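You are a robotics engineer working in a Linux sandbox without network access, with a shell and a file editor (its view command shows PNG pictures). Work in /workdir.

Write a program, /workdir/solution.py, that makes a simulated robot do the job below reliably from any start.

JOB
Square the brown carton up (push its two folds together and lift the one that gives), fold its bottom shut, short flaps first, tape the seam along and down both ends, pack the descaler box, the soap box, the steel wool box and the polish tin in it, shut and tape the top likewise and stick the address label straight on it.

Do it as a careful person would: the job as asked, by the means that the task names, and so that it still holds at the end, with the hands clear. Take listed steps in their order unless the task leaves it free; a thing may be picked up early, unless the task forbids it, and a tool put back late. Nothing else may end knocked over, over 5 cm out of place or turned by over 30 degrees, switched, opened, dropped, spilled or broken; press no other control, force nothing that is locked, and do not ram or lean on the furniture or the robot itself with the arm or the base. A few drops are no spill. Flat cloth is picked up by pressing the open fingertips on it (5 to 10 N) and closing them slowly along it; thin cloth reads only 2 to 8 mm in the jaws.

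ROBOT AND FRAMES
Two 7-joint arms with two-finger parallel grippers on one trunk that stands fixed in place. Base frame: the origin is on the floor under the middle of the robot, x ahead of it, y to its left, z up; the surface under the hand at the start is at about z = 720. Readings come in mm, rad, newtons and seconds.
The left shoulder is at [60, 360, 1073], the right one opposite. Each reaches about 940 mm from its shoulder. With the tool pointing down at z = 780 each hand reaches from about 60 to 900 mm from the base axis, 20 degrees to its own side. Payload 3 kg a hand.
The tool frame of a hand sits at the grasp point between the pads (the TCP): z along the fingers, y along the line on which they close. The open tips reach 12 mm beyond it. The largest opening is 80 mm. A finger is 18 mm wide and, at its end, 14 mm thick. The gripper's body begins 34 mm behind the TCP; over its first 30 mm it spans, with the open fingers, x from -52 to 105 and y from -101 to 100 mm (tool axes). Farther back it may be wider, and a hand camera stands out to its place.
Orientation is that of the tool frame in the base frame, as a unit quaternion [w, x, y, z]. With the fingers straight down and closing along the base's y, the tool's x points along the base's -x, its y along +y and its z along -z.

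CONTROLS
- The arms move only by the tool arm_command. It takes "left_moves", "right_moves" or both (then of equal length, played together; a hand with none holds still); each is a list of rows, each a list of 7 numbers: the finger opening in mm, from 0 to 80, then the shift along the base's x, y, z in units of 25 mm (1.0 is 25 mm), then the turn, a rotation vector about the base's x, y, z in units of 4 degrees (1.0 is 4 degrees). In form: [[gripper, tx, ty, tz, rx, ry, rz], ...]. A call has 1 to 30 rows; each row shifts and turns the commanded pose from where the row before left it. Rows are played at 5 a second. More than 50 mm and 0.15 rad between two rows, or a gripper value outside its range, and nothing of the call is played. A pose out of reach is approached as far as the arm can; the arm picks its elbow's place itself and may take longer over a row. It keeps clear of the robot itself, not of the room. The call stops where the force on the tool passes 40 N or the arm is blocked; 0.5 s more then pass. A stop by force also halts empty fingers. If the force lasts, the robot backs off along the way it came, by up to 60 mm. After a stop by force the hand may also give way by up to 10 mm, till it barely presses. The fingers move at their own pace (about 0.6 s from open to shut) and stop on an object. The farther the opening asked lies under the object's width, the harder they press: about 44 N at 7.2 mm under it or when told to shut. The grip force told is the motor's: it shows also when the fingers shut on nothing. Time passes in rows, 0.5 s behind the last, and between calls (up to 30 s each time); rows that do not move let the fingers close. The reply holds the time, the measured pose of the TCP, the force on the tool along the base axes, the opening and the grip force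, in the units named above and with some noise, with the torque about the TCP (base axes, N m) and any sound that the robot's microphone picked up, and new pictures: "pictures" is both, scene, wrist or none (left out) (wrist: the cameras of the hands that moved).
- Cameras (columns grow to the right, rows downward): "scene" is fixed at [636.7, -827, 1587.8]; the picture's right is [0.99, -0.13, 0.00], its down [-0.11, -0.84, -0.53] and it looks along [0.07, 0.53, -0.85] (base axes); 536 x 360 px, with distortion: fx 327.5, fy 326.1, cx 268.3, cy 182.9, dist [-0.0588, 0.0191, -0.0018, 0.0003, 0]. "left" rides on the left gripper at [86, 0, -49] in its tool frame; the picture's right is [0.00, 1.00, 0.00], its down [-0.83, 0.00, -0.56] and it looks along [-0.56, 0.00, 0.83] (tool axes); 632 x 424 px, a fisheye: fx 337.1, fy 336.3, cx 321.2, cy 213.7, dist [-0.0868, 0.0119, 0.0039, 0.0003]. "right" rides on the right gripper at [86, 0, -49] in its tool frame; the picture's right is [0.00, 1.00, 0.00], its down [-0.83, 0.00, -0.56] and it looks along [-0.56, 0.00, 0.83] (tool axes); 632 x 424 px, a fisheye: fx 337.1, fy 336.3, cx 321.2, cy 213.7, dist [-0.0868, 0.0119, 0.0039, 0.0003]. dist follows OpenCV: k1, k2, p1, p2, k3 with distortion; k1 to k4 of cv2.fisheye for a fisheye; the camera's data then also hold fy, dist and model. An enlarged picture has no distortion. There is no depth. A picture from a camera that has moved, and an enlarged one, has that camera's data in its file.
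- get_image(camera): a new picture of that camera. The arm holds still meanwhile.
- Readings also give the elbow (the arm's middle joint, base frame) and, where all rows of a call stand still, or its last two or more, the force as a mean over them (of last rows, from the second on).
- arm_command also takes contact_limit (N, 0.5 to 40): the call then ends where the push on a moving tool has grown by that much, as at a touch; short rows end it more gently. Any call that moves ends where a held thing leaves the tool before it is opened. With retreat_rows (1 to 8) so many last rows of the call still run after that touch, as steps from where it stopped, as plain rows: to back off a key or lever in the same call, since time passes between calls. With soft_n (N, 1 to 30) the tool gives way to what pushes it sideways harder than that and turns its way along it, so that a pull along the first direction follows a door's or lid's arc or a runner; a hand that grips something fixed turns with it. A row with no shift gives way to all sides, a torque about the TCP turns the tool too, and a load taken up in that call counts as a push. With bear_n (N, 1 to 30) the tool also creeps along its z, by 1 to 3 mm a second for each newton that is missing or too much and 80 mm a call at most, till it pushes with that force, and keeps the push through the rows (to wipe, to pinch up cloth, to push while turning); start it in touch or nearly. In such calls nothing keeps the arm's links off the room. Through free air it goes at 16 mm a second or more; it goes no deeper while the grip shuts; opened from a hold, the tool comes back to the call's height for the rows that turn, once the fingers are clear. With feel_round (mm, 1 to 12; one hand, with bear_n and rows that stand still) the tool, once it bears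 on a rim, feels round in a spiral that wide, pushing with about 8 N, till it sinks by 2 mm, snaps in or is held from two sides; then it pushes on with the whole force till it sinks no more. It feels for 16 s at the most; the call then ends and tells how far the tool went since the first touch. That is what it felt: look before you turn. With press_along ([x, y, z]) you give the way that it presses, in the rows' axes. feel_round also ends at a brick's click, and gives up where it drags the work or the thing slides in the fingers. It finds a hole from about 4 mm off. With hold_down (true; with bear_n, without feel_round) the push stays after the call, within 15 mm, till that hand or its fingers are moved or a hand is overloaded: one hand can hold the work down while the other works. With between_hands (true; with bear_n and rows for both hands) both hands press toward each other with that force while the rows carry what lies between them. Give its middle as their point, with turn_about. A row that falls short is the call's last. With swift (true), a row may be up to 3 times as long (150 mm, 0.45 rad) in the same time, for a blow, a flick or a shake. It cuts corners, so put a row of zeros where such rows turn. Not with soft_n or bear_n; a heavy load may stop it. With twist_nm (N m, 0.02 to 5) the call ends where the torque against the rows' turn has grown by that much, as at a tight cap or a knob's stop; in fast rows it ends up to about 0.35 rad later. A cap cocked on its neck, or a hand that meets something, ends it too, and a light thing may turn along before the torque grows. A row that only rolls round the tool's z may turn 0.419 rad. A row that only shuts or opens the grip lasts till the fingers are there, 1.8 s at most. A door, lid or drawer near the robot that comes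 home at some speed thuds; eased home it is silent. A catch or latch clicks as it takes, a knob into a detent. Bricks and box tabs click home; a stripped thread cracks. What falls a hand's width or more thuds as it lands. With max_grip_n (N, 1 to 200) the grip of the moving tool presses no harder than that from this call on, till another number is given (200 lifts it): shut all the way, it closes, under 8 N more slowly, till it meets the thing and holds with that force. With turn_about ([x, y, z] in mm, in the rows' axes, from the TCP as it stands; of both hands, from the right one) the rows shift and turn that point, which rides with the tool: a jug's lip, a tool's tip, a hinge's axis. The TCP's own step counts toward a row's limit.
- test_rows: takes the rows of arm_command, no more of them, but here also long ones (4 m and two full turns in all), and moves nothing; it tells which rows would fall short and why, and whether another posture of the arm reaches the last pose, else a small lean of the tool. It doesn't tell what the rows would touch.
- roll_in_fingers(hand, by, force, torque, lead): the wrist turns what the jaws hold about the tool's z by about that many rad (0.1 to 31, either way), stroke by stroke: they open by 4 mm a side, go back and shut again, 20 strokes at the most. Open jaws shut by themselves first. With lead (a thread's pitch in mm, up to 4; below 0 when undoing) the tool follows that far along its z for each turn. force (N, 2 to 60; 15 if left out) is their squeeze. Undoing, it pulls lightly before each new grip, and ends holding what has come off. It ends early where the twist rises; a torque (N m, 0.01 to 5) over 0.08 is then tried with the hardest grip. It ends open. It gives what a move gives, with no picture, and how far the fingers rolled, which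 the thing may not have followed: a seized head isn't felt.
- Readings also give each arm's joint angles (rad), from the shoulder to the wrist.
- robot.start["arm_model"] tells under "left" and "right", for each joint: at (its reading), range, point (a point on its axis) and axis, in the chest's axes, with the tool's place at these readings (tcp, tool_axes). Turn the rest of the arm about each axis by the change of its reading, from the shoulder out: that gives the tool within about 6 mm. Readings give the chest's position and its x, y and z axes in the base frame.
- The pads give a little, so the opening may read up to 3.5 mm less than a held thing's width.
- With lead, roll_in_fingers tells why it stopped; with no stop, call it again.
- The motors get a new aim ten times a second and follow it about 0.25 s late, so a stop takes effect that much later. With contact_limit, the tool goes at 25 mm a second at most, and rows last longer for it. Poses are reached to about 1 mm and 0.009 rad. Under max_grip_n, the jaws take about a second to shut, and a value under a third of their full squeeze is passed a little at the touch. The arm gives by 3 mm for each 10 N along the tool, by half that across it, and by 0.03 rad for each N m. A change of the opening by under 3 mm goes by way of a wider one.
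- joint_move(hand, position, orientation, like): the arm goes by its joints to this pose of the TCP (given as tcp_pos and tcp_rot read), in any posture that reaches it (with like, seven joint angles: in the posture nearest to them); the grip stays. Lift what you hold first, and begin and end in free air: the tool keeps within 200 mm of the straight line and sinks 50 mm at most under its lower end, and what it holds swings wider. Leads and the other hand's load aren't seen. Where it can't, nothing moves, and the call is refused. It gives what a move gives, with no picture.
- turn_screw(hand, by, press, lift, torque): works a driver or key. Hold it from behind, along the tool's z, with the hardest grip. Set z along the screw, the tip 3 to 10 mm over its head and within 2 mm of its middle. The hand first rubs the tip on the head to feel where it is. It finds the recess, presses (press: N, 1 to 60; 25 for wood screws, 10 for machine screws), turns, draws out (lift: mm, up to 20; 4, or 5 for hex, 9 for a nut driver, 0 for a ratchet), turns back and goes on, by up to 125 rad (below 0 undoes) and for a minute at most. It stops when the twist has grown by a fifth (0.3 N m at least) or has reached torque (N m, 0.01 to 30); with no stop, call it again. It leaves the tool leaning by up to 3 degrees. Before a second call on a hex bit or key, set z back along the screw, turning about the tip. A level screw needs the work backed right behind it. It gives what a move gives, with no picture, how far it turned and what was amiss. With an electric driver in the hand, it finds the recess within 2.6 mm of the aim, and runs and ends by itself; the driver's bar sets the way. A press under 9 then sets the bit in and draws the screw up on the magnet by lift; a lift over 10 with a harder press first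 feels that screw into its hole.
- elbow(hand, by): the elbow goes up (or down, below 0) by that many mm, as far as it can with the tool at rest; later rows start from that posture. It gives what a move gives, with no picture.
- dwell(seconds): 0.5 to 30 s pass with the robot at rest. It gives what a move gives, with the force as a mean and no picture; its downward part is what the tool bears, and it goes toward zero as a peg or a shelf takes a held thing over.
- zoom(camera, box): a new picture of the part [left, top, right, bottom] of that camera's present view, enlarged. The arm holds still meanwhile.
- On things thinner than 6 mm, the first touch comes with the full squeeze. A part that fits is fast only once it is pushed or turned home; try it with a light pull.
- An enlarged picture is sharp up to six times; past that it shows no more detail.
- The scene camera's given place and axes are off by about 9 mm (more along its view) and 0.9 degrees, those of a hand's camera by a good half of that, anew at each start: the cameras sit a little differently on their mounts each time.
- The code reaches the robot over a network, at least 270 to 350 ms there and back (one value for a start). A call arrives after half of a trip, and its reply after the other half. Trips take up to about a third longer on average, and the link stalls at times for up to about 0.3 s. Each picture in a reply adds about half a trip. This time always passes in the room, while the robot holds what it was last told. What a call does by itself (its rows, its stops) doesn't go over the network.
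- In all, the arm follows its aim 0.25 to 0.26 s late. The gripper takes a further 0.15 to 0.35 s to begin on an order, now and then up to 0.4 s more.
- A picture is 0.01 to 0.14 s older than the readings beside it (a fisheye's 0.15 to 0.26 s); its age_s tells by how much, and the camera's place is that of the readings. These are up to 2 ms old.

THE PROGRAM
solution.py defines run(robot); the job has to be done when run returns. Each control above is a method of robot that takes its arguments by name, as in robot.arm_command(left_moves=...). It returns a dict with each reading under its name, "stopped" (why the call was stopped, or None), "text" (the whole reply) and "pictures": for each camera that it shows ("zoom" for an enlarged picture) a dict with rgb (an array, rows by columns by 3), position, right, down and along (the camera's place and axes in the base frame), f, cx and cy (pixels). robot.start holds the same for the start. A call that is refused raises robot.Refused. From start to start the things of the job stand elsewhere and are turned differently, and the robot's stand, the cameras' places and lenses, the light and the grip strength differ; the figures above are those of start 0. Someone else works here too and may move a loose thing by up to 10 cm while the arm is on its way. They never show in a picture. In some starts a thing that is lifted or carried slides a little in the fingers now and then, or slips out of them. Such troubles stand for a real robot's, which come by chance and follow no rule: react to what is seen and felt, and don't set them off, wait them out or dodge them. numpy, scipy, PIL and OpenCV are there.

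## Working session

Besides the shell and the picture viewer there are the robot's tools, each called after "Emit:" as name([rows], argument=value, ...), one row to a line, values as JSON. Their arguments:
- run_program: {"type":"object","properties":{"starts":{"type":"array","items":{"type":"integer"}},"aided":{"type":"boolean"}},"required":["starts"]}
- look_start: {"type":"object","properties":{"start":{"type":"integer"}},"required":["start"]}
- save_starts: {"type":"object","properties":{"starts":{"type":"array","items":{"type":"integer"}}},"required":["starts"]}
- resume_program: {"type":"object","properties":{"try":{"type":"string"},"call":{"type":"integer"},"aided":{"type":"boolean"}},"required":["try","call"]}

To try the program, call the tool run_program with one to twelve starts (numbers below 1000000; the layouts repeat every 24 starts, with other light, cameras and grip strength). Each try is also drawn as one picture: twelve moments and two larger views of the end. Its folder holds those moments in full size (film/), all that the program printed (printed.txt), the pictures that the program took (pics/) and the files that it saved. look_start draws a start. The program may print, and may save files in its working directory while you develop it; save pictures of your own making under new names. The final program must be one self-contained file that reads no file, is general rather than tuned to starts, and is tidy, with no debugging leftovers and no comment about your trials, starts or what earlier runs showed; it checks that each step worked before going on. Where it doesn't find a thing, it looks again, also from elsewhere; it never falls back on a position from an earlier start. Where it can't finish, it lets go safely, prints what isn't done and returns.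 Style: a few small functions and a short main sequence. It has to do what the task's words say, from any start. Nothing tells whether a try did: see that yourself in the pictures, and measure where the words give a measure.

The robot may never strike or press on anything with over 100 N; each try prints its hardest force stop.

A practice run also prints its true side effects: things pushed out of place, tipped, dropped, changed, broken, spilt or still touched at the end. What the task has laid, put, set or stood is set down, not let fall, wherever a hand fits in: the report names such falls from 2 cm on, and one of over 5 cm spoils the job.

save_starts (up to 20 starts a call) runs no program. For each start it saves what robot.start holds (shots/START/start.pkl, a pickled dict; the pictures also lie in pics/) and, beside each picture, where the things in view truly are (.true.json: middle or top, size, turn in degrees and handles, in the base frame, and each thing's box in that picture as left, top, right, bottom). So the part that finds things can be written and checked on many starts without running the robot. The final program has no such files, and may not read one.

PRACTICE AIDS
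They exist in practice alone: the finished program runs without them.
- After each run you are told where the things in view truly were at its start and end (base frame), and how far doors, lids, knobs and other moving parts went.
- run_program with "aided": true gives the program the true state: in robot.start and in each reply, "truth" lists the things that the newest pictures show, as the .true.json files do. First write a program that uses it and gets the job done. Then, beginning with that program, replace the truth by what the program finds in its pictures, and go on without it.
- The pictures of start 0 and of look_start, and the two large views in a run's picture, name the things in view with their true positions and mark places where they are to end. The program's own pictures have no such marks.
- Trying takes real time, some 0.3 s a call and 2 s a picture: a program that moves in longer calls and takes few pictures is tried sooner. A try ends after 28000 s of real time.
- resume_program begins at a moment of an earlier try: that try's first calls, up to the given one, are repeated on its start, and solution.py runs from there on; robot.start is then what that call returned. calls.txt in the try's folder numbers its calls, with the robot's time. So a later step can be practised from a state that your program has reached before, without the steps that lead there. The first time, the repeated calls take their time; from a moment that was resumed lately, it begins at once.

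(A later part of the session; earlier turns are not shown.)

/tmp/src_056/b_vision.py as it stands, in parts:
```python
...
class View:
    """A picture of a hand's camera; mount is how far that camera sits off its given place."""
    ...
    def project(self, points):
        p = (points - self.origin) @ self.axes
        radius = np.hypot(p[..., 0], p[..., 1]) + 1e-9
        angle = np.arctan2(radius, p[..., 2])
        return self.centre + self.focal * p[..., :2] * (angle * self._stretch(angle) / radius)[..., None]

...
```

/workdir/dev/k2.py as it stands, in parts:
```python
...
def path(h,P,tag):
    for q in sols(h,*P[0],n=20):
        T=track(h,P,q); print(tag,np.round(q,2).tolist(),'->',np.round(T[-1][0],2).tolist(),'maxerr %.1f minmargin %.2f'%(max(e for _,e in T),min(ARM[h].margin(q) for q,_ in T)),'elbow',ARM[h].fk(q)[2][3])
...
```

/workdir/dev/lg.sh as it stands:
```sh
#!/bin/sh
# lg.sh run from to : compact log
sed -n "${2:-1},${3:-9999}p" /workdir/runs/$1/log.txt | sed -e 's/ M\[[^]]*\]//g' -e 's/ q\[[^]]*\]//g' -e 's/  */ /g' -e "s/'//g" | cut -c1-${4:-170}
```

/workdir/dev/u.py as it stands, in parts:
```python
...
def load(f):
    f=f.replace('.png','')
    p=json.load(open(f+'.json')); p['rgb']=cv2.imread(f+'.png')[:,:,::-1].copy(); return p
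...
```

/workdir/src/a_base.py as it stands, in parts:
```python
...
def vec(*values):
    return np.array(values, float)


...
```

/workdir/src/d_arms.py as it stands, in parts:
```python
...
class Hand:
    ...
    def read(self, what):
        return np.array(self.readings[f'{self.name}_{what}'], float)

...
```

```bash
cd /workdir && n=$(grep -n "pinch_leg" runs/057_start9/log.txt | head -1 | cut -d: -f1); dev/lg.sh 057_start9 $n
```

```text
180 446s turn_over/pinch_leg:970 r[621,-680,1001] F[0,0,0] g32.2 
181 447s pinch_leg/press_at:809 l[614,-35,1085] F[0,0,0] g0.0 
182 451s pinch_leg/press_at:810 l[618,-310,944] F[-1,0,1] g0.0 
183 453s pinch_leg/press_at:811 l[618,-311,923] F[1,0,1] g0.0 touch 
184 456s pinch_leg/press_at:812 B l[618,-311,923] F[-3,0,20] g0.0 
185 459s turn_over/pinch_leg:972 J r[560,-681,951] F[0,-1,0] g32.2 
186 462s turn_over/pinch_leg:973 r[503,-398,745] F[0,1,0] g32.2 
187 465s turn_over/pinch_leg:974 r[543,-399,743] F[-4,-1,1] g32.2 
188 467s turn_over/pinch_leg:975 r[544,-399,743] F[-2,2,0] g3.4 
189 470s pinch_leg/lift_off:816 l[617,-110,1059] F[0,-1,0] g0.0 
190 472s turn_over:988 J l[480,260,1080] F[0,0,0] g0.0 
191 479s turn_over:993 r[522,-229,905] F[0,0,-2] g3.3 
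192 480s turn_over:993 r[522,-229,906] F[0,0,-1] g3.3 
193 482s turn_over:995 r[522,-228,887] F[0,0,0] g3.3 touch 
194 484s turn_over:996 r[523,-229,887] F[0,-1,1] g16.2 
195 487s turn_over:997 r[472,-229,887] F[0,0,0] g16.2 
196 494s turn_over:999 r[466,-618,900] F[-1,1,0] g16.2 
197 496s turn_over:999 r[561,-679,951] F[0,0,0] g16.2 
198 500s turn_over:1001 J r[600,-680,1050] F[1,0,0] g16.2 
199 504s turn_over/find_open:702 r[636,-315,1074] F[0,0,0] g80.0 
 box ((651.4,-325.8/-1.6 s0.48), [0.0, 10.5]) ([651.0, -238.0, 772.0], -1.0, 90) {leftT: 11, backwall: 92, leftB: 91, frontB: 90}
 ERR(-1.2,-1.3/-0.6)
202 509s pack/find_goods:548 r[598,0,1040] F[0,0,1] g80.0 
 good descaler box (736.4,137.0/-3.9 s0.60) ERR(-0.6,-2.0/1.1)
 good soap box (627.0,146.0/-4.6 s0.61) ERR(0.0,-2.0/0.4)
 good steel wool box (728.6,45.6/-4.5 s0.68) ERR(-0.4,-2.4/0.5)
 good polish tin (619.6,55.6/-6.1 s0.67) ERR(-0.4,-0.4/-6.1)
 plan steel wool box right 0 25 [0.0, 0.0, -1.0] None
204 513s pack/pick:1104 r[688,26,1000] F[0,1,0] g80.0 
205 515s pack/pick:1105 r[722,46,878] F[1,1,1] g80.0 
 good steel wool box (730.0,46.0/-4.5 s0.60) ERR(1.0,-2.0/0.5)
207 518s pack/pick:1111 r[724,46,812] F[1,0,0] g63.9 
208 521s pack/pick:1112 r[723,46,762] F[1,0,0] g63.9 
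209 523s pack/pick:1112 r[723,45,763] F[0,-1,0] g49.9 
210 525s pack/pick:1114 r[723,46,832] F[0,0,0] g49.9 
 in hand True [-6. 0.7 15.2] 0 want [-7. 0. 16.]
212 527s pack_goods/pack:1181 r[724,47,989] F[0,0,-2] g49.9 
213 529s pack_goods/pack:1183 r[621,-140,1039] F[0,-1,-1] g49.9 
214 532s lower_in/find_open:702 r[652,-325,1073] F[1,0,-1] g49.9 
 box ((653.6,-325.6/-1.6 s0.53), [0.0, 10.5]) ([651.0, -238.0, 772.0], -1.0, 90) {leftT: 11, backwall: 92, frontB: 90, backB: 90}
 ERR(1.0,-1.1/-0.6)
217 535s pack/lower_in:1137 r[662,-309,960] F[1,0,-2] g49.9 
218 543s pack/lower_in:1138 r[674,-300,790] F[0,1,0] g49.9 
219 545s pack/lower_in:1138 r[674,-300,764] F[0,0,1] g49.9 touch 
220 547s pack/lower_in:1141 r[673,-300,764] F[1,0,0] g58.7 
221 549s lower_in/push_to_far_end:1153 r[634,-299,794] F[0,0,1] g13.0 
222 551s lower_in/push_to_far_end:1154 r[634,-298,780] F[-1,0,0] g0.0 touch 
223 554s lower_in/push_to_far_end:1155 r[669,-300,778] F[0,0,4] g9.8 STOP row 8 (right hand): the force on the tool passed its limit at 40 N (the readings are from 
224 556s pack_goods/withdraw:375 r[669,-300,778] F[0,-1,4] g21.7 
225 557s pack_goods/withdraw:376 r[668,-300,822] F[-1,-1,0] g21.8 
226 559s pack_goods/withdraw:377 r[667,-299,1020] F[1,0,-1] g21.8 
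227 562s pack_goods:1194 J r[560,-301,1079] F[0,-1,0] g21.8 
228 564s pack/find_goods:548 r[598,2,1040] F[0,0,1] g80.1 
 good descaler box (736.0,138.0/-3.9 s0.61) ERR(-1.0,-1.0/1.1)
 good soap box (626.6,146.8/-4.6 s0.61) ERR(-0.4,-1.2/0.4)
 good steel wool box None None
 good polish tin (619.0,56.0/17.3 s0.67) ERR(-1.0,0.0/17.3)
230 568s pack/find_goods:548 r[561,-80,1040] F[0,1,-1] g80.1 
 good steel wool box None None
232 571s pack/find_goods:548 r[641,-41,1041] F[0,-1,1] g80.1 
 good steel wool box None None
234 573s pack/find_goods:548 r[578,-161,1040] F[1,0,0] g80.1 
 good steel wool box (699.0,-317.0/-5.3 s0.44) ERR(-15.0,-22.0/86.7)
 MISS plan_pick there is no room to take hold of the steel wool box
236 576s withdraw:375 r[579,-161,1039] F[0,0,0] g80.1 
237 577s withdraw:376 r[590,-161,1083] F[-1,0,0] g80.1 
238 578s withdraw:377 r[590,-161,1082] F[0,1,0] g80.1 
239 580s withdraw:375 l[480,260,1080] F[-1,0,0] g12.1 
240 582s withdraw:376 l[480,261,1126] F[0,0,0] g12.1 
241 583s withdraw:377 l[480,261,1126] F[1,0,0] g12.1 
END 241 ([680.0, -238.0, 772.0], -1.0, 90) {leftT: 3, leftB: 90, frontB: 90, backwall: 92}
```

```bash
cd /workdir && for s in 0 17; do echo == $s; n=$(grep -n "turn_over/find_open" runs/057_start$s/log.txt | head -1 | cut -d: -f1); dev/lg.sh 057_start$s $n | grep -v "withdraw\|^ good .*ERR(-\?[01]\..,-\?[012]\..\/" | sed 's/the force on the tool.*/40N/; s/{.*}//' | head -95; done
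```

```text
== 0
184 473s turn_over/find_open:702 r[637,-380,1073] F[0,1,-1] g79.7 
 box ((654.6,-392.6/-1.6 s0.46), [0.0, 10.5]) ([654.0, -305.0, 772.0], -2.0, 90) 
 ERR(0.6,-1.0/0.4)
187 479s pack/find_goods:548 r[598,-3,1041] F[0,0,0] g79.7 
 good soap box (726.6,-175.0/-8.7 s0.43) ERR(-11.4,2.0/-1.7)
 plan steel wool box right 0 25 [0.0, 0.0, -1.0] None
189 484s pack/pick:1104 r[604,-84,999] F[0,-1,0] g79.7 
190 486s pack/pick:1105 r[634,-69,880] F[1,1,-1] g79.7 
192 489s pack/pick:1111 r[634,-71,813] F[0,0,0] g63.8 
193 492s pack/pick:1112 r[635,-71,760] F[0,0,0] g63.8 
194 495s pack/pick:1112 r[635,-71,761] F[1,0,1] g49.6 
195 497s pack/pick:1114 r[636,-72,828] F[1,1,-1] g49.6 
 in hand True [-5.3 0.3 13.1] 0 want [-7. 0. 16.]
197 499s pack_goods/pack:1181 r[635,-71,991] F[0,0,-1] g49.6 
198 501s pack_goods/pack:1183 r[618,-230,1042] F[0,0,-1] g49.6 
199 504s lower_in/find_open:702 r[656,-393,1072] F[0,0,0] g49.6 
 box ((654.8,-392.2/-1.9 s0.52), [0.0, 10.5]) ([654.0, -305.0, 772.0], -2.0, 90) 
 ERR(0.8,-0.6/0.1)
202 507s pack/lower_in:1137 r[662,-376,959] F[0,0,-2] g49.6 
203 515s pack/lower_in:1138 r[675,-366,792] F[0,0,0] g49.6 
204 517s pack/lower_in:1138 r[675,-366,762] F[0,0,0] g49.6 touch 
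205 519s pack/lower_in:1141 r[675,-366,762] F[0,1,-1] g58.7 
206 522s lower_in/push_to_far_end:1153 r[636,-364,795] F[-1,-1,0] g20.3 
207 524s lower_in/push_to_far_end:1154 r[637,-366,780] F[1,-1,0] g0.0 touch 
208 528s lower_in/push_to_far_end:1155 r[671,-366,779] F[0,1,23] g69.6 
209 530s lower_in/push_to_far_end:1156 r[664,-366,779] F[3,2,16] g59.5 
210 535s pack/lower_in:1144 r[654,-394,1060] F[0,0,0] g59.6 
211 536s pack/is_packed:1162 r[653,-393,1074] F[0,0,0] g79.7 
 goods True [(stee, [77.0, 33.0, -70.0], -91.0, 0)]
213 540s pack/find_goods:548 r[601,0,1036] F[0,1,1] g79.7 
 good soap box (727.2,-174.6/-8.7 s0.41) ERR(-10.8,2.4/-1.7)
 plan polish tin right 0 16 [0.17, 0.0, -0.98] None
215 545s pack/pick:1104 r[712,-97,1005] F[-1,0,0] g79.7 
216 547s pack/pick:1105 r[746,-85,872] F[1,0,0] g79.7 
 in hand False [ 19.1 0.6 130.1] 0 want [ 0.1 0. 12.5]
219 550s pack_goods/pack:1179 r[748,-82,998] F[0,0,0] g79.7 
220 552s pack/find_goods:548 r[603,0,1039] F[0,1,0] g79.7 
 good soap box (727.6,-176.0/-7.6 s0.44) ERR(-10.4,1.0/-0.6)
 plan polish tin right 0 16 [0.17, 0.0, -0.98] None
222 558s pack/pick:1104 r[712,-96,999] F[0,-1,0] g79.7 
223 560s pack/pick:1105 r[744,-85,868] F[0,0,1] g79.7 
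 in hand False [ 16.9 -0.2 126. ] 0 want [ 0.1 0. 12.5]
226 563s pack_goods/pack:1179 r[742,-85,1000] F[1,-1,0] g79.7 
227 565s pack/find_goods:548 r[597,1,1044] F[0,0,0] g79.7 
 good soap box (727.2,-175.4/-7.6 s0.44) ERR(-10.8,1.6/-0.6)
 plan polish tin right 0 16 [0.17, 0.0, -0.98] None
229 569s pack/pick:1104 r[714,-101,1002] F[1,1,0] g79.7 
230 571s pack/pick:1105 r[750,-88,865] F[0,-1,-1] g79.7 
 in hand False [ 20.9 3.7 122.2] 0 want [ 0.1 0. 12.5]
233 574s pack_goods/pack:1179 r[750,-88,999] F[0,0,0] g79.7 
234 576s pack/find_goods:548 r[599,-2,1043] F[0,0,1] g79.7 
 good soap box (727.6,-175.0/-8.7 s0.45) ERR(-10.4,2.0/-1.7)
 good polish tin (748.0,-85.6/-4.1 s0.67) ERR(-2.0,-0.6/-4.1)
 plan polish tin right 0 16 [0.17, 0.0, -0.98] None
236 582s pack/pick:1104 r[712,-95,999] F[0,0,1] g79.7 
237 584s pack/pick:1105 r[744,-84,866] F[0,0,0] g79.7 
239 587s pack/pick:1111 r[749,-84,803] F[-1,0,0] g68.0 
240 590s pack/pick:1112 r[750,-84,754] F[0,0,0] g68.0 
241 593s pack/pick:1112 r[750,-84,755] F[1,0,-1] g52.9 
242 595s pack/pick:1114 r[750,-84,822] F[-1,-1,-2] g52.9 
 in hand True [ 2.4 0.5 12.8] 0 want [ 0.1 0. 12.5]
244 597s pack_goods/pack:1181 r[751,-82,989] F[0,0,-2] g52.9 
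245 600s pack_goods/pack:1183 r[618,-238,1041] F[0,0,-1] g52.9 
246 602s lower_in/find_open:702 r[657,-392,1073] F[1,0,-1] g52.9 
 box ((678.6,-392.6/-3.3 s0.48), [0.0, -1.5]) ([679.0, -305.0, 772.0], -2.0, 90) 
 ERR(-0.4,-1.0/-1.3)
249 605s pack/lower_in:1137 r[684,-418,952] F[0,0,-1] g52.9 
250 613s pack/lower_in:1138 r[678,-428,786] F[0,0,0] g52.9 
251 616s pack/lower_in:1138 r[684,-428,756] F[0,0,-1] g52.9 STOP row 8 (right hand): the arm was blocked (forearm on something outside); the commanded pos TXT [the right 
252 617s pack/lower_in:1141 r[684,-429,755] F[0,0,1] g61.8 TXT [the right forearm leant on something, up to 7 N]
253 622s pack/lower_in:1144 r[677,-391,1059] F[0,1,0] g61.8 TXT [the right forearm leant on something, up to 5 N]
254 624s pack/is_packed:1162 r[677,-393,1073] F[0,0,1] g79.9 
 goods True [(stee, [53.0, 34.0, -70.0], -91.0, 0), (poli, [6.0, -35.0, -79.0], -2.0, 0)]
256 627s pack/find_goods:548 r[603,1,1040] F[-1,0,0] g79.9 
 plan soap box right 0 16 [0.0, 0.0, -1.0] None
258 631s pack/pick:1104 r[692,-184,1000] F[1,0,1] g79.9 
259 633s pack/pick:1105 r[725,-178,868] F[0,0,0] g79.9 
261 636s pack/pick:1111 r[728,-174,805] F[0,0,0] g68.1 
262 639s pack/pick:1112 r[728,-173,753] F[0,0,0] g68.1 
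263 642s pack/pick:1112 r[728,-173,754] F[0,0,0] g53.7 
264 644s pack/pick:1114 r[727,-174,823] F[0,0,-2] g53.7 
 in hand True [-10.3 -0. 11.4] 0 want [-10. 0. 12.]
266 646s pack_goods/pack:1181 r[729,-174,990] F[-1,1,-2] g53.7 
267 648s pack_goods/pack:1183 r[620,-283,1039] F[0,0,-1] g53.7 
268 651s lower_in/find_open:702 r[680,-394,1072] F[0,0,-2] g53.7 
 box ((679.2,-392.2/-2.4 s0.50), [0.0, 0.0]) ([679.0, -305.0, 772.0], -2.0, 90) 
 ERR(0.2,-0.6/-0.4)
271 654s pack/lower_in:1137 r[681,-373,952] F[0,0,-2] g53.7 
272 662s pack/lower_in:1138 r[684,-369,798] F[0,0,-1] g53.7 touch 
273 666s pack/lower_in:1144 r[680,-394,1060] F[0,0,-2] g53.7 
274 667s lower_in/find_open:702 r[679,-393,1073] F[0,0,-1] g53.7 
 box ((679.2,-393.0/-2.0 s0.48), [0.0, -1.5]) ([679.0, -305.0, 772.0], -2.0, 90) 
 ERR(0.2,-1.4/-0.0)
277 670s pack/lower_in:1137 r[682,-378,950] F[0,0,-1] g53.7 
278 678s pack/lower_in:1138 r[682,-365,798] F[0,0,0] g53.7 touch 
== 17
194 497s turn_over/find_open:702 r[634,-314,1073] F[0,1,0] g80.0 
 box ((655.6,-326.6/-1.4 s0.48), [1.5, 6.0]) ([653.0, -239.0, 772.0], -2.0, 90) 
 ERR(2.8,-1.1/0.6)
197 503s pack/find_goods:548 r[601,-2,1039] F[0,-1,0] g80.0 
 plan steel wool box right 0 25 [0.0, 0.0, -1.0] None
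199 508s pack/pick:1104 r[727,-117,1002] F[0,0,0] g80.0 
200 510s pack/pick:1105 r[763,-105,880] F[0,0,0] g80.0 
202 513s pack/pick:1111 r[760,-104,814] F[1,0,0] g64.1 
203 516s pack/pick:1112 r[760,-103,762] F[0,1,-1] g64.1 
204 519s pack/pick:1112 r[760,-103,762] F[0,0,0] g49.3 
205 521s pack/pick:1114 r[761,-105,832] F[-1,0,-1] g49.3 
 in hand True [-8.4 -0.4 14.9] 0 want [-7. 0. 16.]
207 523s pack_goods/pack:1181 r[762,-104,990] F[-1,0,-1] g49.3 
208 525s pack_goods/pack:1183 r[620,-216,1039] F[0,0,-1] g49.3 
209 528s lower_in/find_open:702 r[656,-328,1072] F[0,0,0] g49.3 
 box ((653.6,-326.0/-1.8 s0.49), [0.0, 9.0]) ([653.0, -239.0, 772.0], -2.0, 90) 
 ERR(0.8,-0.5/0.2)
212 531s pack/lower_in:1137 r[664,-311,960] F[0,0,-1] g49.3 
213 539s pack/lower_in:1138 r[670,-299,790] F[0,0,0] g49.3 
214 542s pack/lower_in:1138 r[672,-299,764] F[0,0,1] g49.3 touch 
215 544s pack/lower_in:1141 r[672,-299,764] F[0,0,-1] g58.5 
216 546s lower_in/push_to_far_end:1153 r[633,-299,795] F[0,1,0] g11.5 
217 548s lower_in/push_to_far_end:1154 r[634,-298,780] F[0,0,-1] g0.0 touch 
218 553s lower_in/push_to_far_end:1155 r[666,-300,766] F[1,-1,-1] g70.0 
219 555s lower_in/push_to_far_end:1156 r[661,-301,769] F[0,0,1] g59.8 
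220 559s pack/lower_in:1144 r[654,-326,1061] F[1,0,-1] g59.8 
221 560s pack/is_packed:1162 r[653,-325,1073] F[0,0,1] g79.9 
 goods True [(stee, [80.0, 38.0, -70.0], 92.0, 0)]
223 564s pack/find_goods:548 r[601,1,1040] F[0,0,0] g79.9 
 plan polish tin right 0 16 [0.17, 0.0, -0.98] None
225 569s pack/pick:1104 r[627,-114,1001] F[0,0,0] g79.9 
226 571s pack/pick:1105 r[655,-101,870] F[1,0,0] g79.9 
 in hand False [ 18.7 -0.1 127.2] 0 want [ 0.1 0. 12.5]
229 574s pack_goods/pack:1179 r[658,-102,1000] F[1,-1,0] g79.9 
230 576s pack/find_goods:548 r[600,-2,1039] F[0,0,0] g79.9 
 plan polish tin right 0 16 [0.17, 0.0, -0.98] None
232 582s pack/pick:1104 r[626,-112,1001] F[0,0,0] g79.9 
233 583s pack/pick:1105 r[656,-100,869] F[0,0,0] g79.9 
 in hand False [ 19.4 -0.9 126.3] 0 want [ 0.1 0. 12.5]
236 586s pack_goods/pack:1179 r[656,-100,999] F[0,0,-1] g79.9 
237 588s pack/find_goods:548 r[599,-2,1039] F[-1,0,0] g79.9 
 good descaler box (770.0,-13.6/-2.6 s0.66) ERR(-2.0,-0.6/-0.6)
 plan polish tin right 0 16 [0.17, 0.0, -0.98] None
239 594s pack/pick:1104 r[628,-112,1000] F[-1,1,0] g79.9 
240 595s pack/pick:1105 r[657,-100,871] F[1,0,1] g79.9 
 in hand False [ 20.3 -0.4 128.1] 0 want [ 0.1 0. 12.5]
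243 598s pack_goods/pack:1179 r[657,-100,1000] F[1,0,1] g79.9 
244 600s pack/find_goods:548 r[599,1,1040] F[-1,0,0] g79.9 
 plan polish tin right 0 16 [0.17, 0.0, -0.98] None
246 604s pack/pick:1104 r[626,-116,1001] F[0,-1,0] g79.9 
247 606s pack/pick:1105 r[657,-103,869] F[0,0,0] g79.9 
 in hand False [ 19.7 1.8 126.5] 0 want [ 0.1 0. 12.5]
250 609s pack_goods/pack:1179 r[656,-104,998] F[0,0,0] g79.9 
251 611s pack/find_goods:548 r[602,2,1040] F[0,-1,0] g79.9 
 plan polish tin right 0 16 [0.17, 0.0, -0.98] None
253 616s pack/pick:1104 r[625,-114,1001] F[1,0,0] g79.9 
254 617s pack/pick:1105 r[653,-102,869] F[0,0,1] g79.9 
 in hand False [ 15.9 1.6 127.2] 0 want [ 0.1 0. 12.5]
257 620s pack_goods/pack:1179 r[653,-102,1000] F[0,-1,0] g79.9 
258 622s pack/find_goods:548 r[601,1,1038] F[0,-1,-1] g79.9 
 plan polish tin right 0 16 [0.17, 0.0, -0.98] None
260 627s pack/pick:1104 r[626,-116,1003] F[0,-1,0] g79.9 
261 628s pack/pick:1105 r[657,-104,871] F[-1,0,-1] g79.9 
 in hand False [ 19.6 4.3 129. ] 0 want [ 0.1 0. 12.5]
264 631s pack_goods/pack:1179 r[656,-105,1001] F[0,0,0] g79.9 
END 270 ([673.0, -239.0, 772.0], -1.0, 90) grep: warning: stray \ before /
grep: warning: stray \ before /
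```

```bash
cd /workdir && cat > dev/tl.py <<'E'
import sys,glob,pickle,json,os,time
exec(''.join(open(f).read() for f in sorted(glob.glob('/workdir/src/[a-i]_*.py'))))
np.set_printoptions(precision=1,suppress=True,linewidth=200)
def looks(run):
    "yields (name, view, truth, args, places, file)"
    L=pickle.load(open(f'/workdir/runs/{run}/looks.pkl','rb'))
    files=sorted(glob.glob(f'/workdir/runs/{run}/pics/*.png'),key=lambda f:int(os.path.basename(f).split('_')[0]))
    for name,v,T,a,pl in L:
        if v is None: continue
        n,h,m=v[:3]
        if len(v)>3: yield name,View(v[3],m),T,a,pl,n
def save(f,im): cv2.imwrite(f,np.ascontiguousarray(im[:,:,::-1]))
def draw(v,lines,place,col=(255,0,255),im=None):
    im=v.rgb.copy() if im is None else im
    for a,b in lines:
        for t in np.linspace(0,1,max(2,int(np.linalg.norm(vec(*a)-vec(*b))/8))):
            u=v.project(place(*(vec(*a)*(1-t)+vec(*b)*t))); 
            if 0<=u[0]<im.shape[1]-1 and 0<=u[1]<im.shape[0]-1: im[int(round(u[1])),int(round(u[0]))]=col
    return im
E
ls runs/057_start17/pics | wc -l; ls runs/057_start17/pics | grep png | tr '\n' ' '; sed -n 1,12p runs/057_start17/calls.txt; grep -n get_image runs/057_start17/calls.txt | head -5; cat runs/057_start17/pics/$(ls runs/057_start17/pics | grep json | tail -3 | head -1)
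```

```text
144
000_left.png 000_right.png 000_scene.png 002_left.png 002_right.png 003_left.png 003_right.png 005_left.png 005_right.png 006_left.png 006_right.png 008_left.png 008_right.png 011_left.png 013_left.png 016_left.png 018_left.png 020_left.png 023_left.png 027_right.png 030_right.png 039_right.png 048_right.png 057_right.png 078_right.png 095_left.png 097_scene.png 108_right.png 109_scene.png 116_right.png 117_scene.png 128_right.png 129_scene.png 135_right.png 136_scene.png 146_right.png 147_scene.png 161_scene.png 163_right.png 168_right.png 177_right.png 192_right.png 201_scene.png 204_right.png 205_scene.png 228_right.png 229_scene.png 231_right.png 234_right.png 239_scene.png 243_right.png 244_scene.png 256_right.png 258_right.png 261_right.png 262_scene.png 265_right.png 268_right.png 269_scene.png 272_right.png 275_right.png 276_scene.png 279_right.png 282_right.png 283_scene.png 286_right.png 289_right.png 290_scene.png 293_right.png 296_right.png 297_scene.png 305_scene.png 1 0.9 s arm_command
2 4.5 s arm_command
3 7.3 s arm_command
4 11.2 s arm_command
5 15.2 s arm_command
6 19.1 s arm_command
7 27.6 s arm_command
8 27.9 s get_image
9 30.9 s arm_command
10 31.2 s get_image
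11 34.4 s arm_command
12 34.8 s get_image
8:8 27.9 s get_image
10:10 31.2 s get_image
12:12 34.8 s get_image
14:14 36.8 s get_image
16:16 39.9 s get_image
{"position": [563.9, -113.8, 904.7], "right": [-0.0935, 0.9956, -0.0001], "down": [0.7155, 0.0673, 0.6954], "along": [0.6923, 0.0649, -0.7187], "f": 337.1, "cx": 321.2, "cy": 213.7, "fy": 336.3, "dist": [-0.0868, 0.0119, 0.0039, 0.0003], "model": "fisheye", "age_s": 0.22}
```

```bash
cd /workdir && wc -l src/* && cat src/a_base.py src/b_vision.py
```

```text
   71 src/a_base.py
  167 src/b_vision.py
   77 src/c_things.py
  151 src/d_arms.py
  228 src/e_square.py
  158 src/f_flaps.py
  150 src/g_tape.py
  193 src/h_pack.py
   66 src/i_label.py
   23 src/y_main.py
 1284 total
"""Squares a flat carton up, shuts and tapes its bottom, packs it, shuts and tapes its top and labels it.

Lengths are in mm, angles in degrees, forces in N. A carton's own frame has x along its seam.
"""
import contextlib
import itertools
import re

import cv2
import numpy as np
from scipy.optimize import least_squares
from scipy.spatial.transform import Rotation

LEFT, RIGHT = 'left', 'right'
X, Y, Z = np.eye(3)
TABLE = 720.0


class Failed(Exception):
    """A step that could not be done."""


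def vec(*values):
    return np.array(values, float)


def unit(v):
    return v / np.linalg.norm(v, axis=-1, keepdims=True)


def sin(angle):
    return np.sin(np.radians(angle))


def cos(angle):
    return np.cos(np.radians(angle))


def rot(axis, angle):
    return Rotation.from_rotvec(unit(axis) * np.radians(angle)).as_matrix()


def tool(fingers, camera):
    """The tool's axes, given where its fingers point and on which side its camera is."""
    z = unit(fingers)
    x = unit(camera - (camera @ z) * z)
    return np.column_stack([x, np.cross(z, x), z])


def wrap(angle, period=360):
    return (angle + period / 2) % period - period / 2


DOWN, CAMERA_LEFT, CAMERA_RIGHT = tool(-Z, -X), tool(-Z, Y), tool(-Z, -Y)


class Place:
    """A level frame; calling it turns its own coordinates into the base's."""

    def __init__(self, x, y, yaw, z=TABLE, score=0.0):
        self.origin, self.yaw, self.axes, self.score = vec(x, y, z), yaw, rot(Z, yaw), score

    def __call__(self, x, y, z):
        return self.origin + self.axes @ vec(x, y, z)

    def local(self, point):
        return (point - self.origin) @ self.axes

    def near(self, other, shift, turn):
        return np.linalg.norm((self.origin - other.origin)[:2]) < shift and abs(wrap(self.yaw - other.yaw)) < turn


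# ---------------------------------------------------------------- pictures

class View:
    """A picture of a hand's camera; mount is how far that camera sits off its given place."""

    def __init__(self, picture, mount):
        self.picture, self.rgb = picture, picture['rgb']
        given = np.column_stack([picture['right'], picture['down'], picture['along']])
        self.origin = picture['position'] + given @ mount[:3]
        self.axes = given @ Rotation.from_rotvec(np.radians(mount[3:])).as_matrix()
        self.centre, self.focal = vec(picture['cx'], picture['cy']), vec(picture['f'], picture['fy'])
        self.edges = {}

    def _stretch(self, angle):
        k, a2 = self.picture['dist'], angle * angle
        return 1 + a2 * (k[0] + a2 * (k[1] + a2 * (k[2] + a2 * k[3])))

    def project(self, points):
        p = (points - self.origin) @ self.axes
        radius = np.hypot(p[..., 0], p[..., 1]) + 1e-9
        angle = np.arctan2(radius, p[..., 2])
        return self.centre + self.focal * p[..., :2] * (angle * self._stretch(angle) / radius)[..., None]

    def rays(self, pixels):
        p = (pixels - self.centre) / self.focal
        angle = radius = np.hypot(p[..., 0], p[..., 1]) + 1e-9
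        for _ in range(10):
            angle = radius / self._stretch(angle)
        return np.concatenate([p * (np.sin(angle) / radius)[..., None], np.cos(angle)[..., None]], -1) @ self.axes.T

    def sees(self, pixels):
        """Which pixels lie in the lens's circle and clear of the open fingers."""
        u, v = np.moveaxis(pixels - self.centre, -1, 0)
        inside = (pixels > 3).all(-1) & (pixels < vec(*self.rgb.shape[1::-1]) - 4).all(-1) & (u * u + v * v < 315 ** 2)
        return inside & ((v < 85) | (np.abs(u) < 110))

    def colours(self, points):
        """The colours at points in space; NaN where the picture does not show them."""
        pixels = self.project(points)
        found = sample(self.rgb.astype(np.float32), pixels)
        found[~self.sees(pixels)] = np.nan
        return found


def sample(image, pixels):
    """Bilinear lookup."""
    u = np.clip(pixels[..., 0], 0, image.shape[1] - 1.001)
    v = np.clip(pixels[..., 1], 0, image.shape[0] - 1.001)
    i, j = v.astype(int), u.astype(int)
    a, b = (v - i)[..., None], (u - j)[..., None]
    return (image[i, j] * (1 - b) + image[i, j + 1] * b) * (1 - a) + (image[i + 1, j] * (1 - b) + image[i + 1, j + 1] * b) * a


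def calibrate(pictures):
    """Finds the camera's mount: the one with which the rays to one spot from different pictures meet."""
    sift, matcher, spots = cv2.SIFT_create(contrastThreshold=0.02), cv2.BFMatcher(), []
    for picture in pictures:
        keys, marks = sift.detectAndCompute(cv2.cvtColor(picture['rgb'], cv2.COLOR_RGB2GRAY), None)
        pixels = np.array([key.pt for key in keys]) - 0.25
        seen = View(picture, np.zeros(6)).sees(pixels)
        spots.append((pixels[seen], marks[seen]))
    pairs = []
    for i, j in itertools.combinations(range(len(pictures)), 2):
        good = [a for a, b in matcher.knnMatch(spots[i][1], spots[j][1], k=2) if a.distance < 0.75 * b.distance]
        pairs.append((i, j, spots[i][0][[m.queryIdx for m in good]], spots[j][0][[m.trainIdx for m in good]]))

    def misses(mount):
        views, parts = [View(picture, mount) for picture in pictures], []
        for i, j, first, second in pairs:
            base, a, b = unit(views[j].origin - views[i].origin), views[i].rays(first), views[j].rays(second)
            across_a, across_b = np.cross(base, a), np.cross(base, b)
            parts.append(np.sum(across_a * b, -1) / np.sqrt(np.sum(across_a ** 2 + across_b ** 2, -1)) * views[i].focal[0])
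        return np.concatenate(parts + [mount / vec(6, 6, 6, 0.6, 0.6, 0.6)])

    mount = np.zeros(6)
    for scale in (4, 1.5, 0.5):
        mount = least_squares(misses, mount, loss='cauchy', f_scale=scale, x_scale=vec(10, 10, 10, 1, 1, 1)).x
    return mount


def edge_maps(view, spread):
    """For each of eight directions, how clearly an edge runs that way within spread pixels (0 to 1)."""
    if spread not in view.edges:
        if spread:
            disc = cv2.getStructuringElement(cv2.MORPH_ELLIPSE, (2 * spread + 1,) * 2)
            maps = [cv2.dilate(m, disc) for m in edge_maps(view, 0)]
        else:
            light = cv2.GaussianBlur(np.log(view.rgb.astype(np.float32) + 20), (0, 0), 0.7)
            du, dv = cv2.Sobel(light, -1, 1, 0, scale=1 / 8), cv2.Sobel(light, -1, 0, 1, scale=1 / 8)
            across = [np.linalg.norm(dv * cos(a) - du * sin(a), axis=-1) for a in np.arange(8) * 22.5]
            clear = [np.maximum(across[k] - across[k - 4], 0) for k in range(8)]
            seen = view.sees(np.dstack(np.meshgrid(np.arange(light.shape[1]), np.arange(light.shape[0]))))
            maps = [np.where(seen, c / (c + 0.06), 0.1).astype(np.float32) for c in clear]
        view.edges[spread] = np.stack(maps)
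    return view.edges[spread]


def outline(*corners):
    """The lines round a polygon."""
    return list(zip(corners, corners[1:] + corners[:1]))


def rectangle(length, width, z, x=0, y=0):
    return outline(*[(x + a * length / 2, y + b * width / 2, z) for a, b in ((1, 1), (-1, 1), (-1, -1), (1, -1))])


def circle(radius, z, x=0, y=0):
    return outline(*[(x + radius * cos(a), y + radius * sin(a), z) for a in range(0, 360, 15)])


def match(views, lines, poses, spread=0, count=300):
    """How well the lines of a model lie on edges in the views, for each of the poses (x, y, yaw, z)."""
    lines = np.array(lines, float)
    lengths = np.linalg.norm(lines[:, 1] - lines[:, 0], axis=1)
    along = np.interp((np.arange(count) + 0.5) / count * lengths.sum(), np.r_[0, lengths.cumsum()], np.arange(len(lines) + 1))
    start, end = np.moveaxis(lines[along.astype(int)], 1, 0)
    points = start + (end - start) * (along % 1)[:, None]
    total = np.zeros(len(poses))
    for yaw in np.unique(poses[:, 2]):
        chosen = poses[:, 2] == yaw
        placed = points @ rot(Z, yaw).T + poses[chosen][:, None, [0, 1, 3]]
        middle = placed.mean(0)
        for view in views:
            way = view.project(middle + unit(end - start) @ rot(Z, yaw).T) - view.project(middle)
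            kind = np.round(np.arctan2(way[:, 1], way[:, 0]) * 8 / np.pi).astype(int) % 8
            maps = edge_maps(view, spread)
            pixels = np.clip(view.project(placed), 0, vec(*maps.shape[:0:-1]) - 1)
            pixels[..., 1] += kind * maps.shape[1]
            total[chosen] += sample(maps.reshape(-1, maps.shape[2], 1), pixels).mean((1, 2))
    return total / len(views)


def grid(middle, reach, turn, step, turn_step):
    shifts = np.arange(-(reach // step), reach // step + 1) * step
    turns = np.arange(-(turn // turn_step), turn // turn_step + 1) * turn_step
    return middle + np.array(list(itertools.product(shifts, shifts, turns, [0])))


def fit(views, lines, guess, reach, turn):
    """The place of a model within reach and turn of a guess; its score tells how well it lies on edges."""
    turn_step = np.degrees(6 / np.linalg.norm(np.array(lines, float)[..., :2], axis=-1).max())
    poses = grid(vec(*guess.origin[:2], guess.yaw, guess.origin[2]), reach, turn, 5, turn_step)
    scores, found = match(views, lines, poses, 3, 90), []
    for _ in range(5):
        pose = poses[scores.argmax()]
        scores[(np.abs(poses - pose) < vec(8, 8, 1.5 * turn_step, 1)).all(1)] = 0
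        for step, spread in ((2, 1), (1, 0), (0.4, 0)):
            nearby = grid(pose, 2 * step, 2 * step * turn_step / 5, step, step * turn_step / 5)
            fine = match(views, lines, nearby, spread)
            pose = nearby[fine.argmax()]
        found.append(Place(*pose, score=fine.max()))
    return max(found, key=lambda place: place.score)


def tinted(colours, hue, saturation, value=0.12):
    """Which colours have a hue (degrees) and a saturation in the given ranges."""
    shown = np.nan_to_num(colours).astype(np.float32).reshape(-1, 1, 3) / 255
    h, s, v = np.moveaxis(cv2.cvtColor(shown, cv2.COLOR_RGB2HSV).reshape(colours.shape), -1, 0)
    return ((h - hue[0]) % 360 <= hue[1] - hue[0]) & (s >= saturation[0]) & (s <= saturation[1]) & (v > value)


def patch(place, xs, ys, z, step=2):
    """Points over a level rectangle of a frame."""
    x, y = np.meshgrid(np.arange(xs[0], xs[1] + 1, step), np.arange(ys[0], ys[1] + 1, step))
    return np.dstack([x, y, np.full(x.shape, z)]) @ place.axes.T + place.origin
```

```bash
cd /workdir && cat src/c_things.py src/d_arms.py
```

```text
# ---------------------------------------------------------------- the things and how they look

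def mirrored(lines, axis):
    flip = np.where(np.arange(3) == axis, -1, 1)
    return list(lines) + [(vec(*a) * flip, vec(*b) * flip) for a, b in lines]


def flat_carton(rise=2.0):
    """The flat carton, about the middle of its lower long wall, with its short walls at an angle."""
    def short(x, s):
        return x, 114 - s * cos(rise), 5.5 + s * sin(rise)

    def long(x, s):
        return x, short(x, 168)[1] - s, short(x, 168)[2] + 2
    return mirrored([(short(0, 0), short(47, 0)), (short(47, 4), short(131.5, 4)), (short(131.5, 4), short(131.5, 164)),
                     (short(47, 164), short(131.5, 164)), (long(51, 1), long(137, 1)), (long(137, 1), long(137, 235)),
                     (long(0, 235), long(137, 235))], 0)


TAPE_GUN = (rectangle(127, 20, 44, -89, -17) + circle(53.5, 55, 34, 8) + circle(37, 55, 34, 8) + circle(12, 55, 140, -50.5))
LABEL, LABEL_HEIGHT = rectangle(114, 76, 0), 795.0
BOARD, BOARD_TOP = rectangle(220, 170, 6), 726.0
BASKET, BASKET_TOP = rectangle(498, 288, 85), 805.0
GOODS = {'steel wool box': ((90, 50, 42), (40, 66), 0.68), 'polish tin': ((54, 54, 31), (340, 374), 0.4),
         'soap box': ((85, 54, 32), (95, 165), 0.3), 'descaler box': ((95, 45, 50), (196, 245), 0.35)}


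def good_lines(size):
    length, width, height = size
    if length == width:
        return circle(length / 2, height) + circle(length / 2, 0)[::2]
    return rectangle(length, width, height) * 2 + rectangle(length, width, 0)


def spot_good(view, name, floor, xs, ys):
    """Where the colour of a good shows most over a part of a floor; None if it does not show."""
    size, hue, saturation = GOODS[name]
    area = patch(floor, xs, ys, size[2] * 0.8, 4)
    mask = tinted(view.colours(area), hue, (saturation, 1)).astype(np.float32)
    share = cv2.GaussianBlur(cv2.blur(mask, (13, 13)), (0, 0), 3)
    return area.reshape(-1, 3)[share.argmax()] if share.max() > 0.06 else None


FAR, NEAR, LEFT_FLAP, RIGHT_FLAP = (1, 0), (-1, 0), (0, 1), (0, -1)
UNFOLDED = dict.fromkeys((FAR, NEAR, LEFT_FLAP, RIGHT_FLAP), 0)
BOTTOM_UP, UPRIGHT = TABLE + 183, TABLE + 98


def flap_lines(flap, angle):
    """A flap of the standing carton that is folded in by an angle. The short flaps' hinges are at z = 0."""
    out, along = vec(*flap, 0), vec(*flap[::-1], 0) * (80 if flap[0] else 117)
    hinge = out * 121.5 if flap[0] else out * 86.5 + Z * 3.5
    up, face = Z * cos(angle) - out * sin(angle), (out * cos(angle) + Z * sin(angle)) * 1.75
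    edges = [hinge + up * 85 + face] + [hinge + up * 85 - face] * int(angle < 45) + [hinge + face] * int(angle >= 45)
    return [(p - along, p + along) for p in edges] + [(hinge + side, hinge + side + up * 85) for side in (along, -along)]


def skewed(lines, box):
    """The creases keep the carton two degrees out of square."""
    skew = sin(2) if box.origin[2] == BOTTOM_UP else -sin(2)
    return np.array(lines, float) @ (np.eye(3) + skew * np.outer(Y, X))


def open_carton(angles):
    corners = mirrored(mirrored([((120, 85, 0), (120, 85, -90))], 0), 1)
    return corners + [line for flap, angle in angles.items() for line in flap_lines(flap, angle)]


def lying_carton(lean):
    """The squared carton on its long wall, about that wall's middle."""
    y, z = 172 * sin(lean), 172 * cos(lean) + 4
    return mirrored(mirrored([((51, 118, 0), (137, 118, 0))], 1) + [((137, -118, 2), (137, 118, 2))], 0) + mirrored(
        [((137, y - 118, z), (137, y + 118, z))] + [((0, y + side, z), (137, y + side, z)) for side in (-120, 120)], 0)


SHUT_CARTON = mirrored([((-117, 88, 4), (117, 88, 4))], 1) + mirrored([((123, -84, 1), (123, 84, 1))], 0)


# ---------------------------------------------------------------- the arms

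class Stopped(Failed):
    """A move that ended before its time."""


class Hand:
    """One arm with its readings, the pose that it was last told, and its camera."""

    def __init__(self, robot, name):
        self.robot, self.name, self.side = robot, name, 1 if name == LEFT else -1
        self.readings, self.heard, self.mount = dict(robot.start), '', np.zeros(6)
        self.aim, self.gap, self.load, self.view = self.pose(), 80, False, None

    def read(self, what):
        return np.array(self.readings[f'{self.name}_{what}'], float)

    def pose(self):
        return self.read('tcp_pos'), Rotation.from_quat(np.roll(self.read('tcp_rot'), -1)).as_matrix()

    def call(self, control, **arguments):
        self.readings.update(getattr(self.robot, control)(**arguments))

    def follow(self, path, **options):
        return play({self: path}, **options)

    def move(self, position=None, axes=None, gap=None, **options):
        return self.follow([(position, axes, gap)], **options)

    def shift(self, offset, **options):
        return self.move(self.aim[0] + offset, **options)

    def rise(self, height, **options):
        self.shift(Z * max(height - self.aim[0][2], 0), **options)

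    def touch(self, offset, force=4, step=4):
        """Moves on till something is felt, and tells whether anything was."""
        return self.shift(offset, step=step, contact_limit=force)

    def bear(self, force, along=-Z, offset=0, **options):
        """Presses with a force, on the spot or while moving, and keeps it up afterwards."""
        self.shift(offset, bear_n=force, press_along=list(along), hold_down=True, **options)

    def grip(self, least, most, force=200):
        """Shuts the fingers and tells whether they hold something of the expected thickness."""
        self.move(gap=0, tail=5, max_grip_n=force)
        self.load = least < self.read('opening') < most
        return self.load

    def release(self, gap):
        self.load = False
        self.move(gap=min(gap, 80), tail=3, brushing=True)

    def withdraw(self):
        """Sets down what the hand still holds and backs away."""
        if self.load:
            self.touch(Z * (TABLE + 25 - self.aim[0][2]))
        self.release(self.read('opening') + 12)
        self.shift(-45 * self.aim[1][:, 2], step=15, brushing=True)
        self.rise(1020, brushing=True)

    def jump(self, position, axes, like):
        """Goes to a pose by the joints, in the posture nearest to a given one."""
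        self.call('joint_move', hand=self.name, position=list(position), like=like,
                  orientation=list(np.roll(Rotation.from_matrix(axes).as_quat(), 1)))
        self.aim = self.pose()
        if self.readings['stopped']:
            raise Stopped(self.readings['stopped'])

    def wait(self, seconds):
        self.call('dwell', seconds=seconds)

    def go_home(self, position):
        self.jump(position, DOWN, [0.44, 0.44, 0.07, 1.6, 0, 1.1, 0.5] if self.side > 0 else [-0.6, 0.2, 0, 1.7, 0, 1.1, -0.5])

    def look(self, position=None, axes=None):
        if position is not None:
            self.move(position, axes, None if self.load else 80, tail=1)
        self.call('get_image', camera=self.name)
        self.view = View(self.readings['pictures'][self.name], self.mount)
        return self.view

    def reaches(self, position, axes):
        return np.linalg.norm(position - 207 * axes[:, 2] - vec(60, 360 * self.side, 1073)) < 785


def row(before, after):
    """The command that leads from one (position, axes) to the next (position, axes, gap)."""
    turn = np.degrees(Rotation.from_matrix(after[1] @ before[1].T).as_rotvec())
    return [float(after[2]), *((after[0] - before[0]) / 25).tolist(), *(turn / 4).tolist()]


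def in_steps(paths, step):
    """Cuts the hands' paths of (position, axes, gap) into equally many short steps; None keeps a value."""
    steps = {hand: [(*hand.aim, hand.gap)] for hand in paths}
    for goals in zip(*paths.values()):
        goals = {hand: [old if new is None else new for old, new in zip(steps[hand][-1], goal)]
                 for hand, goal in zip(paths, goals)}
        turns = {hand: Rotation.from_matrix(goals[hand][1] @ steps[hand][-1][1].T).as_rotvec() for hand in paths}
        count = int(max(max(np.linalg.norm(goals[hand][0] - steps[hand][-1][0]) / step, np.linalg.norm(turns[hand]) / 0.14)
                        for hand in paths) - 1e-6) + 1
        for hand, (position, _, gap) in goals.items():
            start, axes, _ = steps[hand][-1]
            steps[hand] += [(start + (position - start) * t, Rotation.from_rotvec(turns[hand] * t).as_matrix() @ axes, gap)
                            for t in np.arange(1, count + 1) / count]
    return {hand: poses[1:] for hand, poses in steps.items()}


def play(paths, step=45, tail=0, brushing=False, **options):
    """Moves the hands along their paths together and tells whether a touch that was asked for ended it.

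    Brushing fingers may lose what they touch and go on; any other stop raises Stopped."""
    steps = {hand: poses + poses[-1:] * tail for hand, poses in in_steps(paths, step).items()}
    first = next(iter(paths))
    while steps[first]:
        moves = {f'{hand.name}_moves': [row(a, b) for a, b in zip([hand.aim] + poses, poses[:30])] for hand, poses in steps.items()}
        reply = first.robot.arm_command(**moves, **options)
        stopped = reply['stopped']
        done = int(re.search(r'row (\d+)|$', stopped).group(1) or 30) if stopped else 30
        for hand, poses in steps.items():
            hand.readings.update(reply)
            hand.heard += ''.join(re.findall(r'heard:.*', reply['text']))
            *hand.aim, hand.gap = poses[:done][-1]
            at_rest = tail and len(poses) <= 30 and np.linalg.norm(hand.read('contact_force')) < 2
            if stopped or at_rest or 'bear_n' in options or f'{hand.name} hand out of reach' in reply['text']:
                hand.aim = hand.pose()
            if stopped and f'{hand.name} hand): the held thing left' in stopped:
                hand.load = False
        if stopped and 'contact_limit' in options and 'left the tool' not in stopped:
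            return True
        if stopped and brushing and 'left the tool' in stopped:
            rest = {hand: poses[done:] or poses[-1:] for hand, poses in steps.items()}
            return play(rest, step, 0, brushing, **options)
        if stopped:
            raise Stopped(stopped)
        steps = {hand: poses[30:] for hand, poses in steps.items()}
    return False


def attempt(what, step, left, right, *arguments, tries=3):
    """Repeats a step till it reports success; after a move that was stopped the right hand backs away first."""
    for _ in range(tries):
        try:
            if step(left, right, *arguments):
                return
        except Stopped:
            right.withdraw()
            right.go_home(vec(560, right.aim[0][1], 1080))
    raise Failed(what)
```

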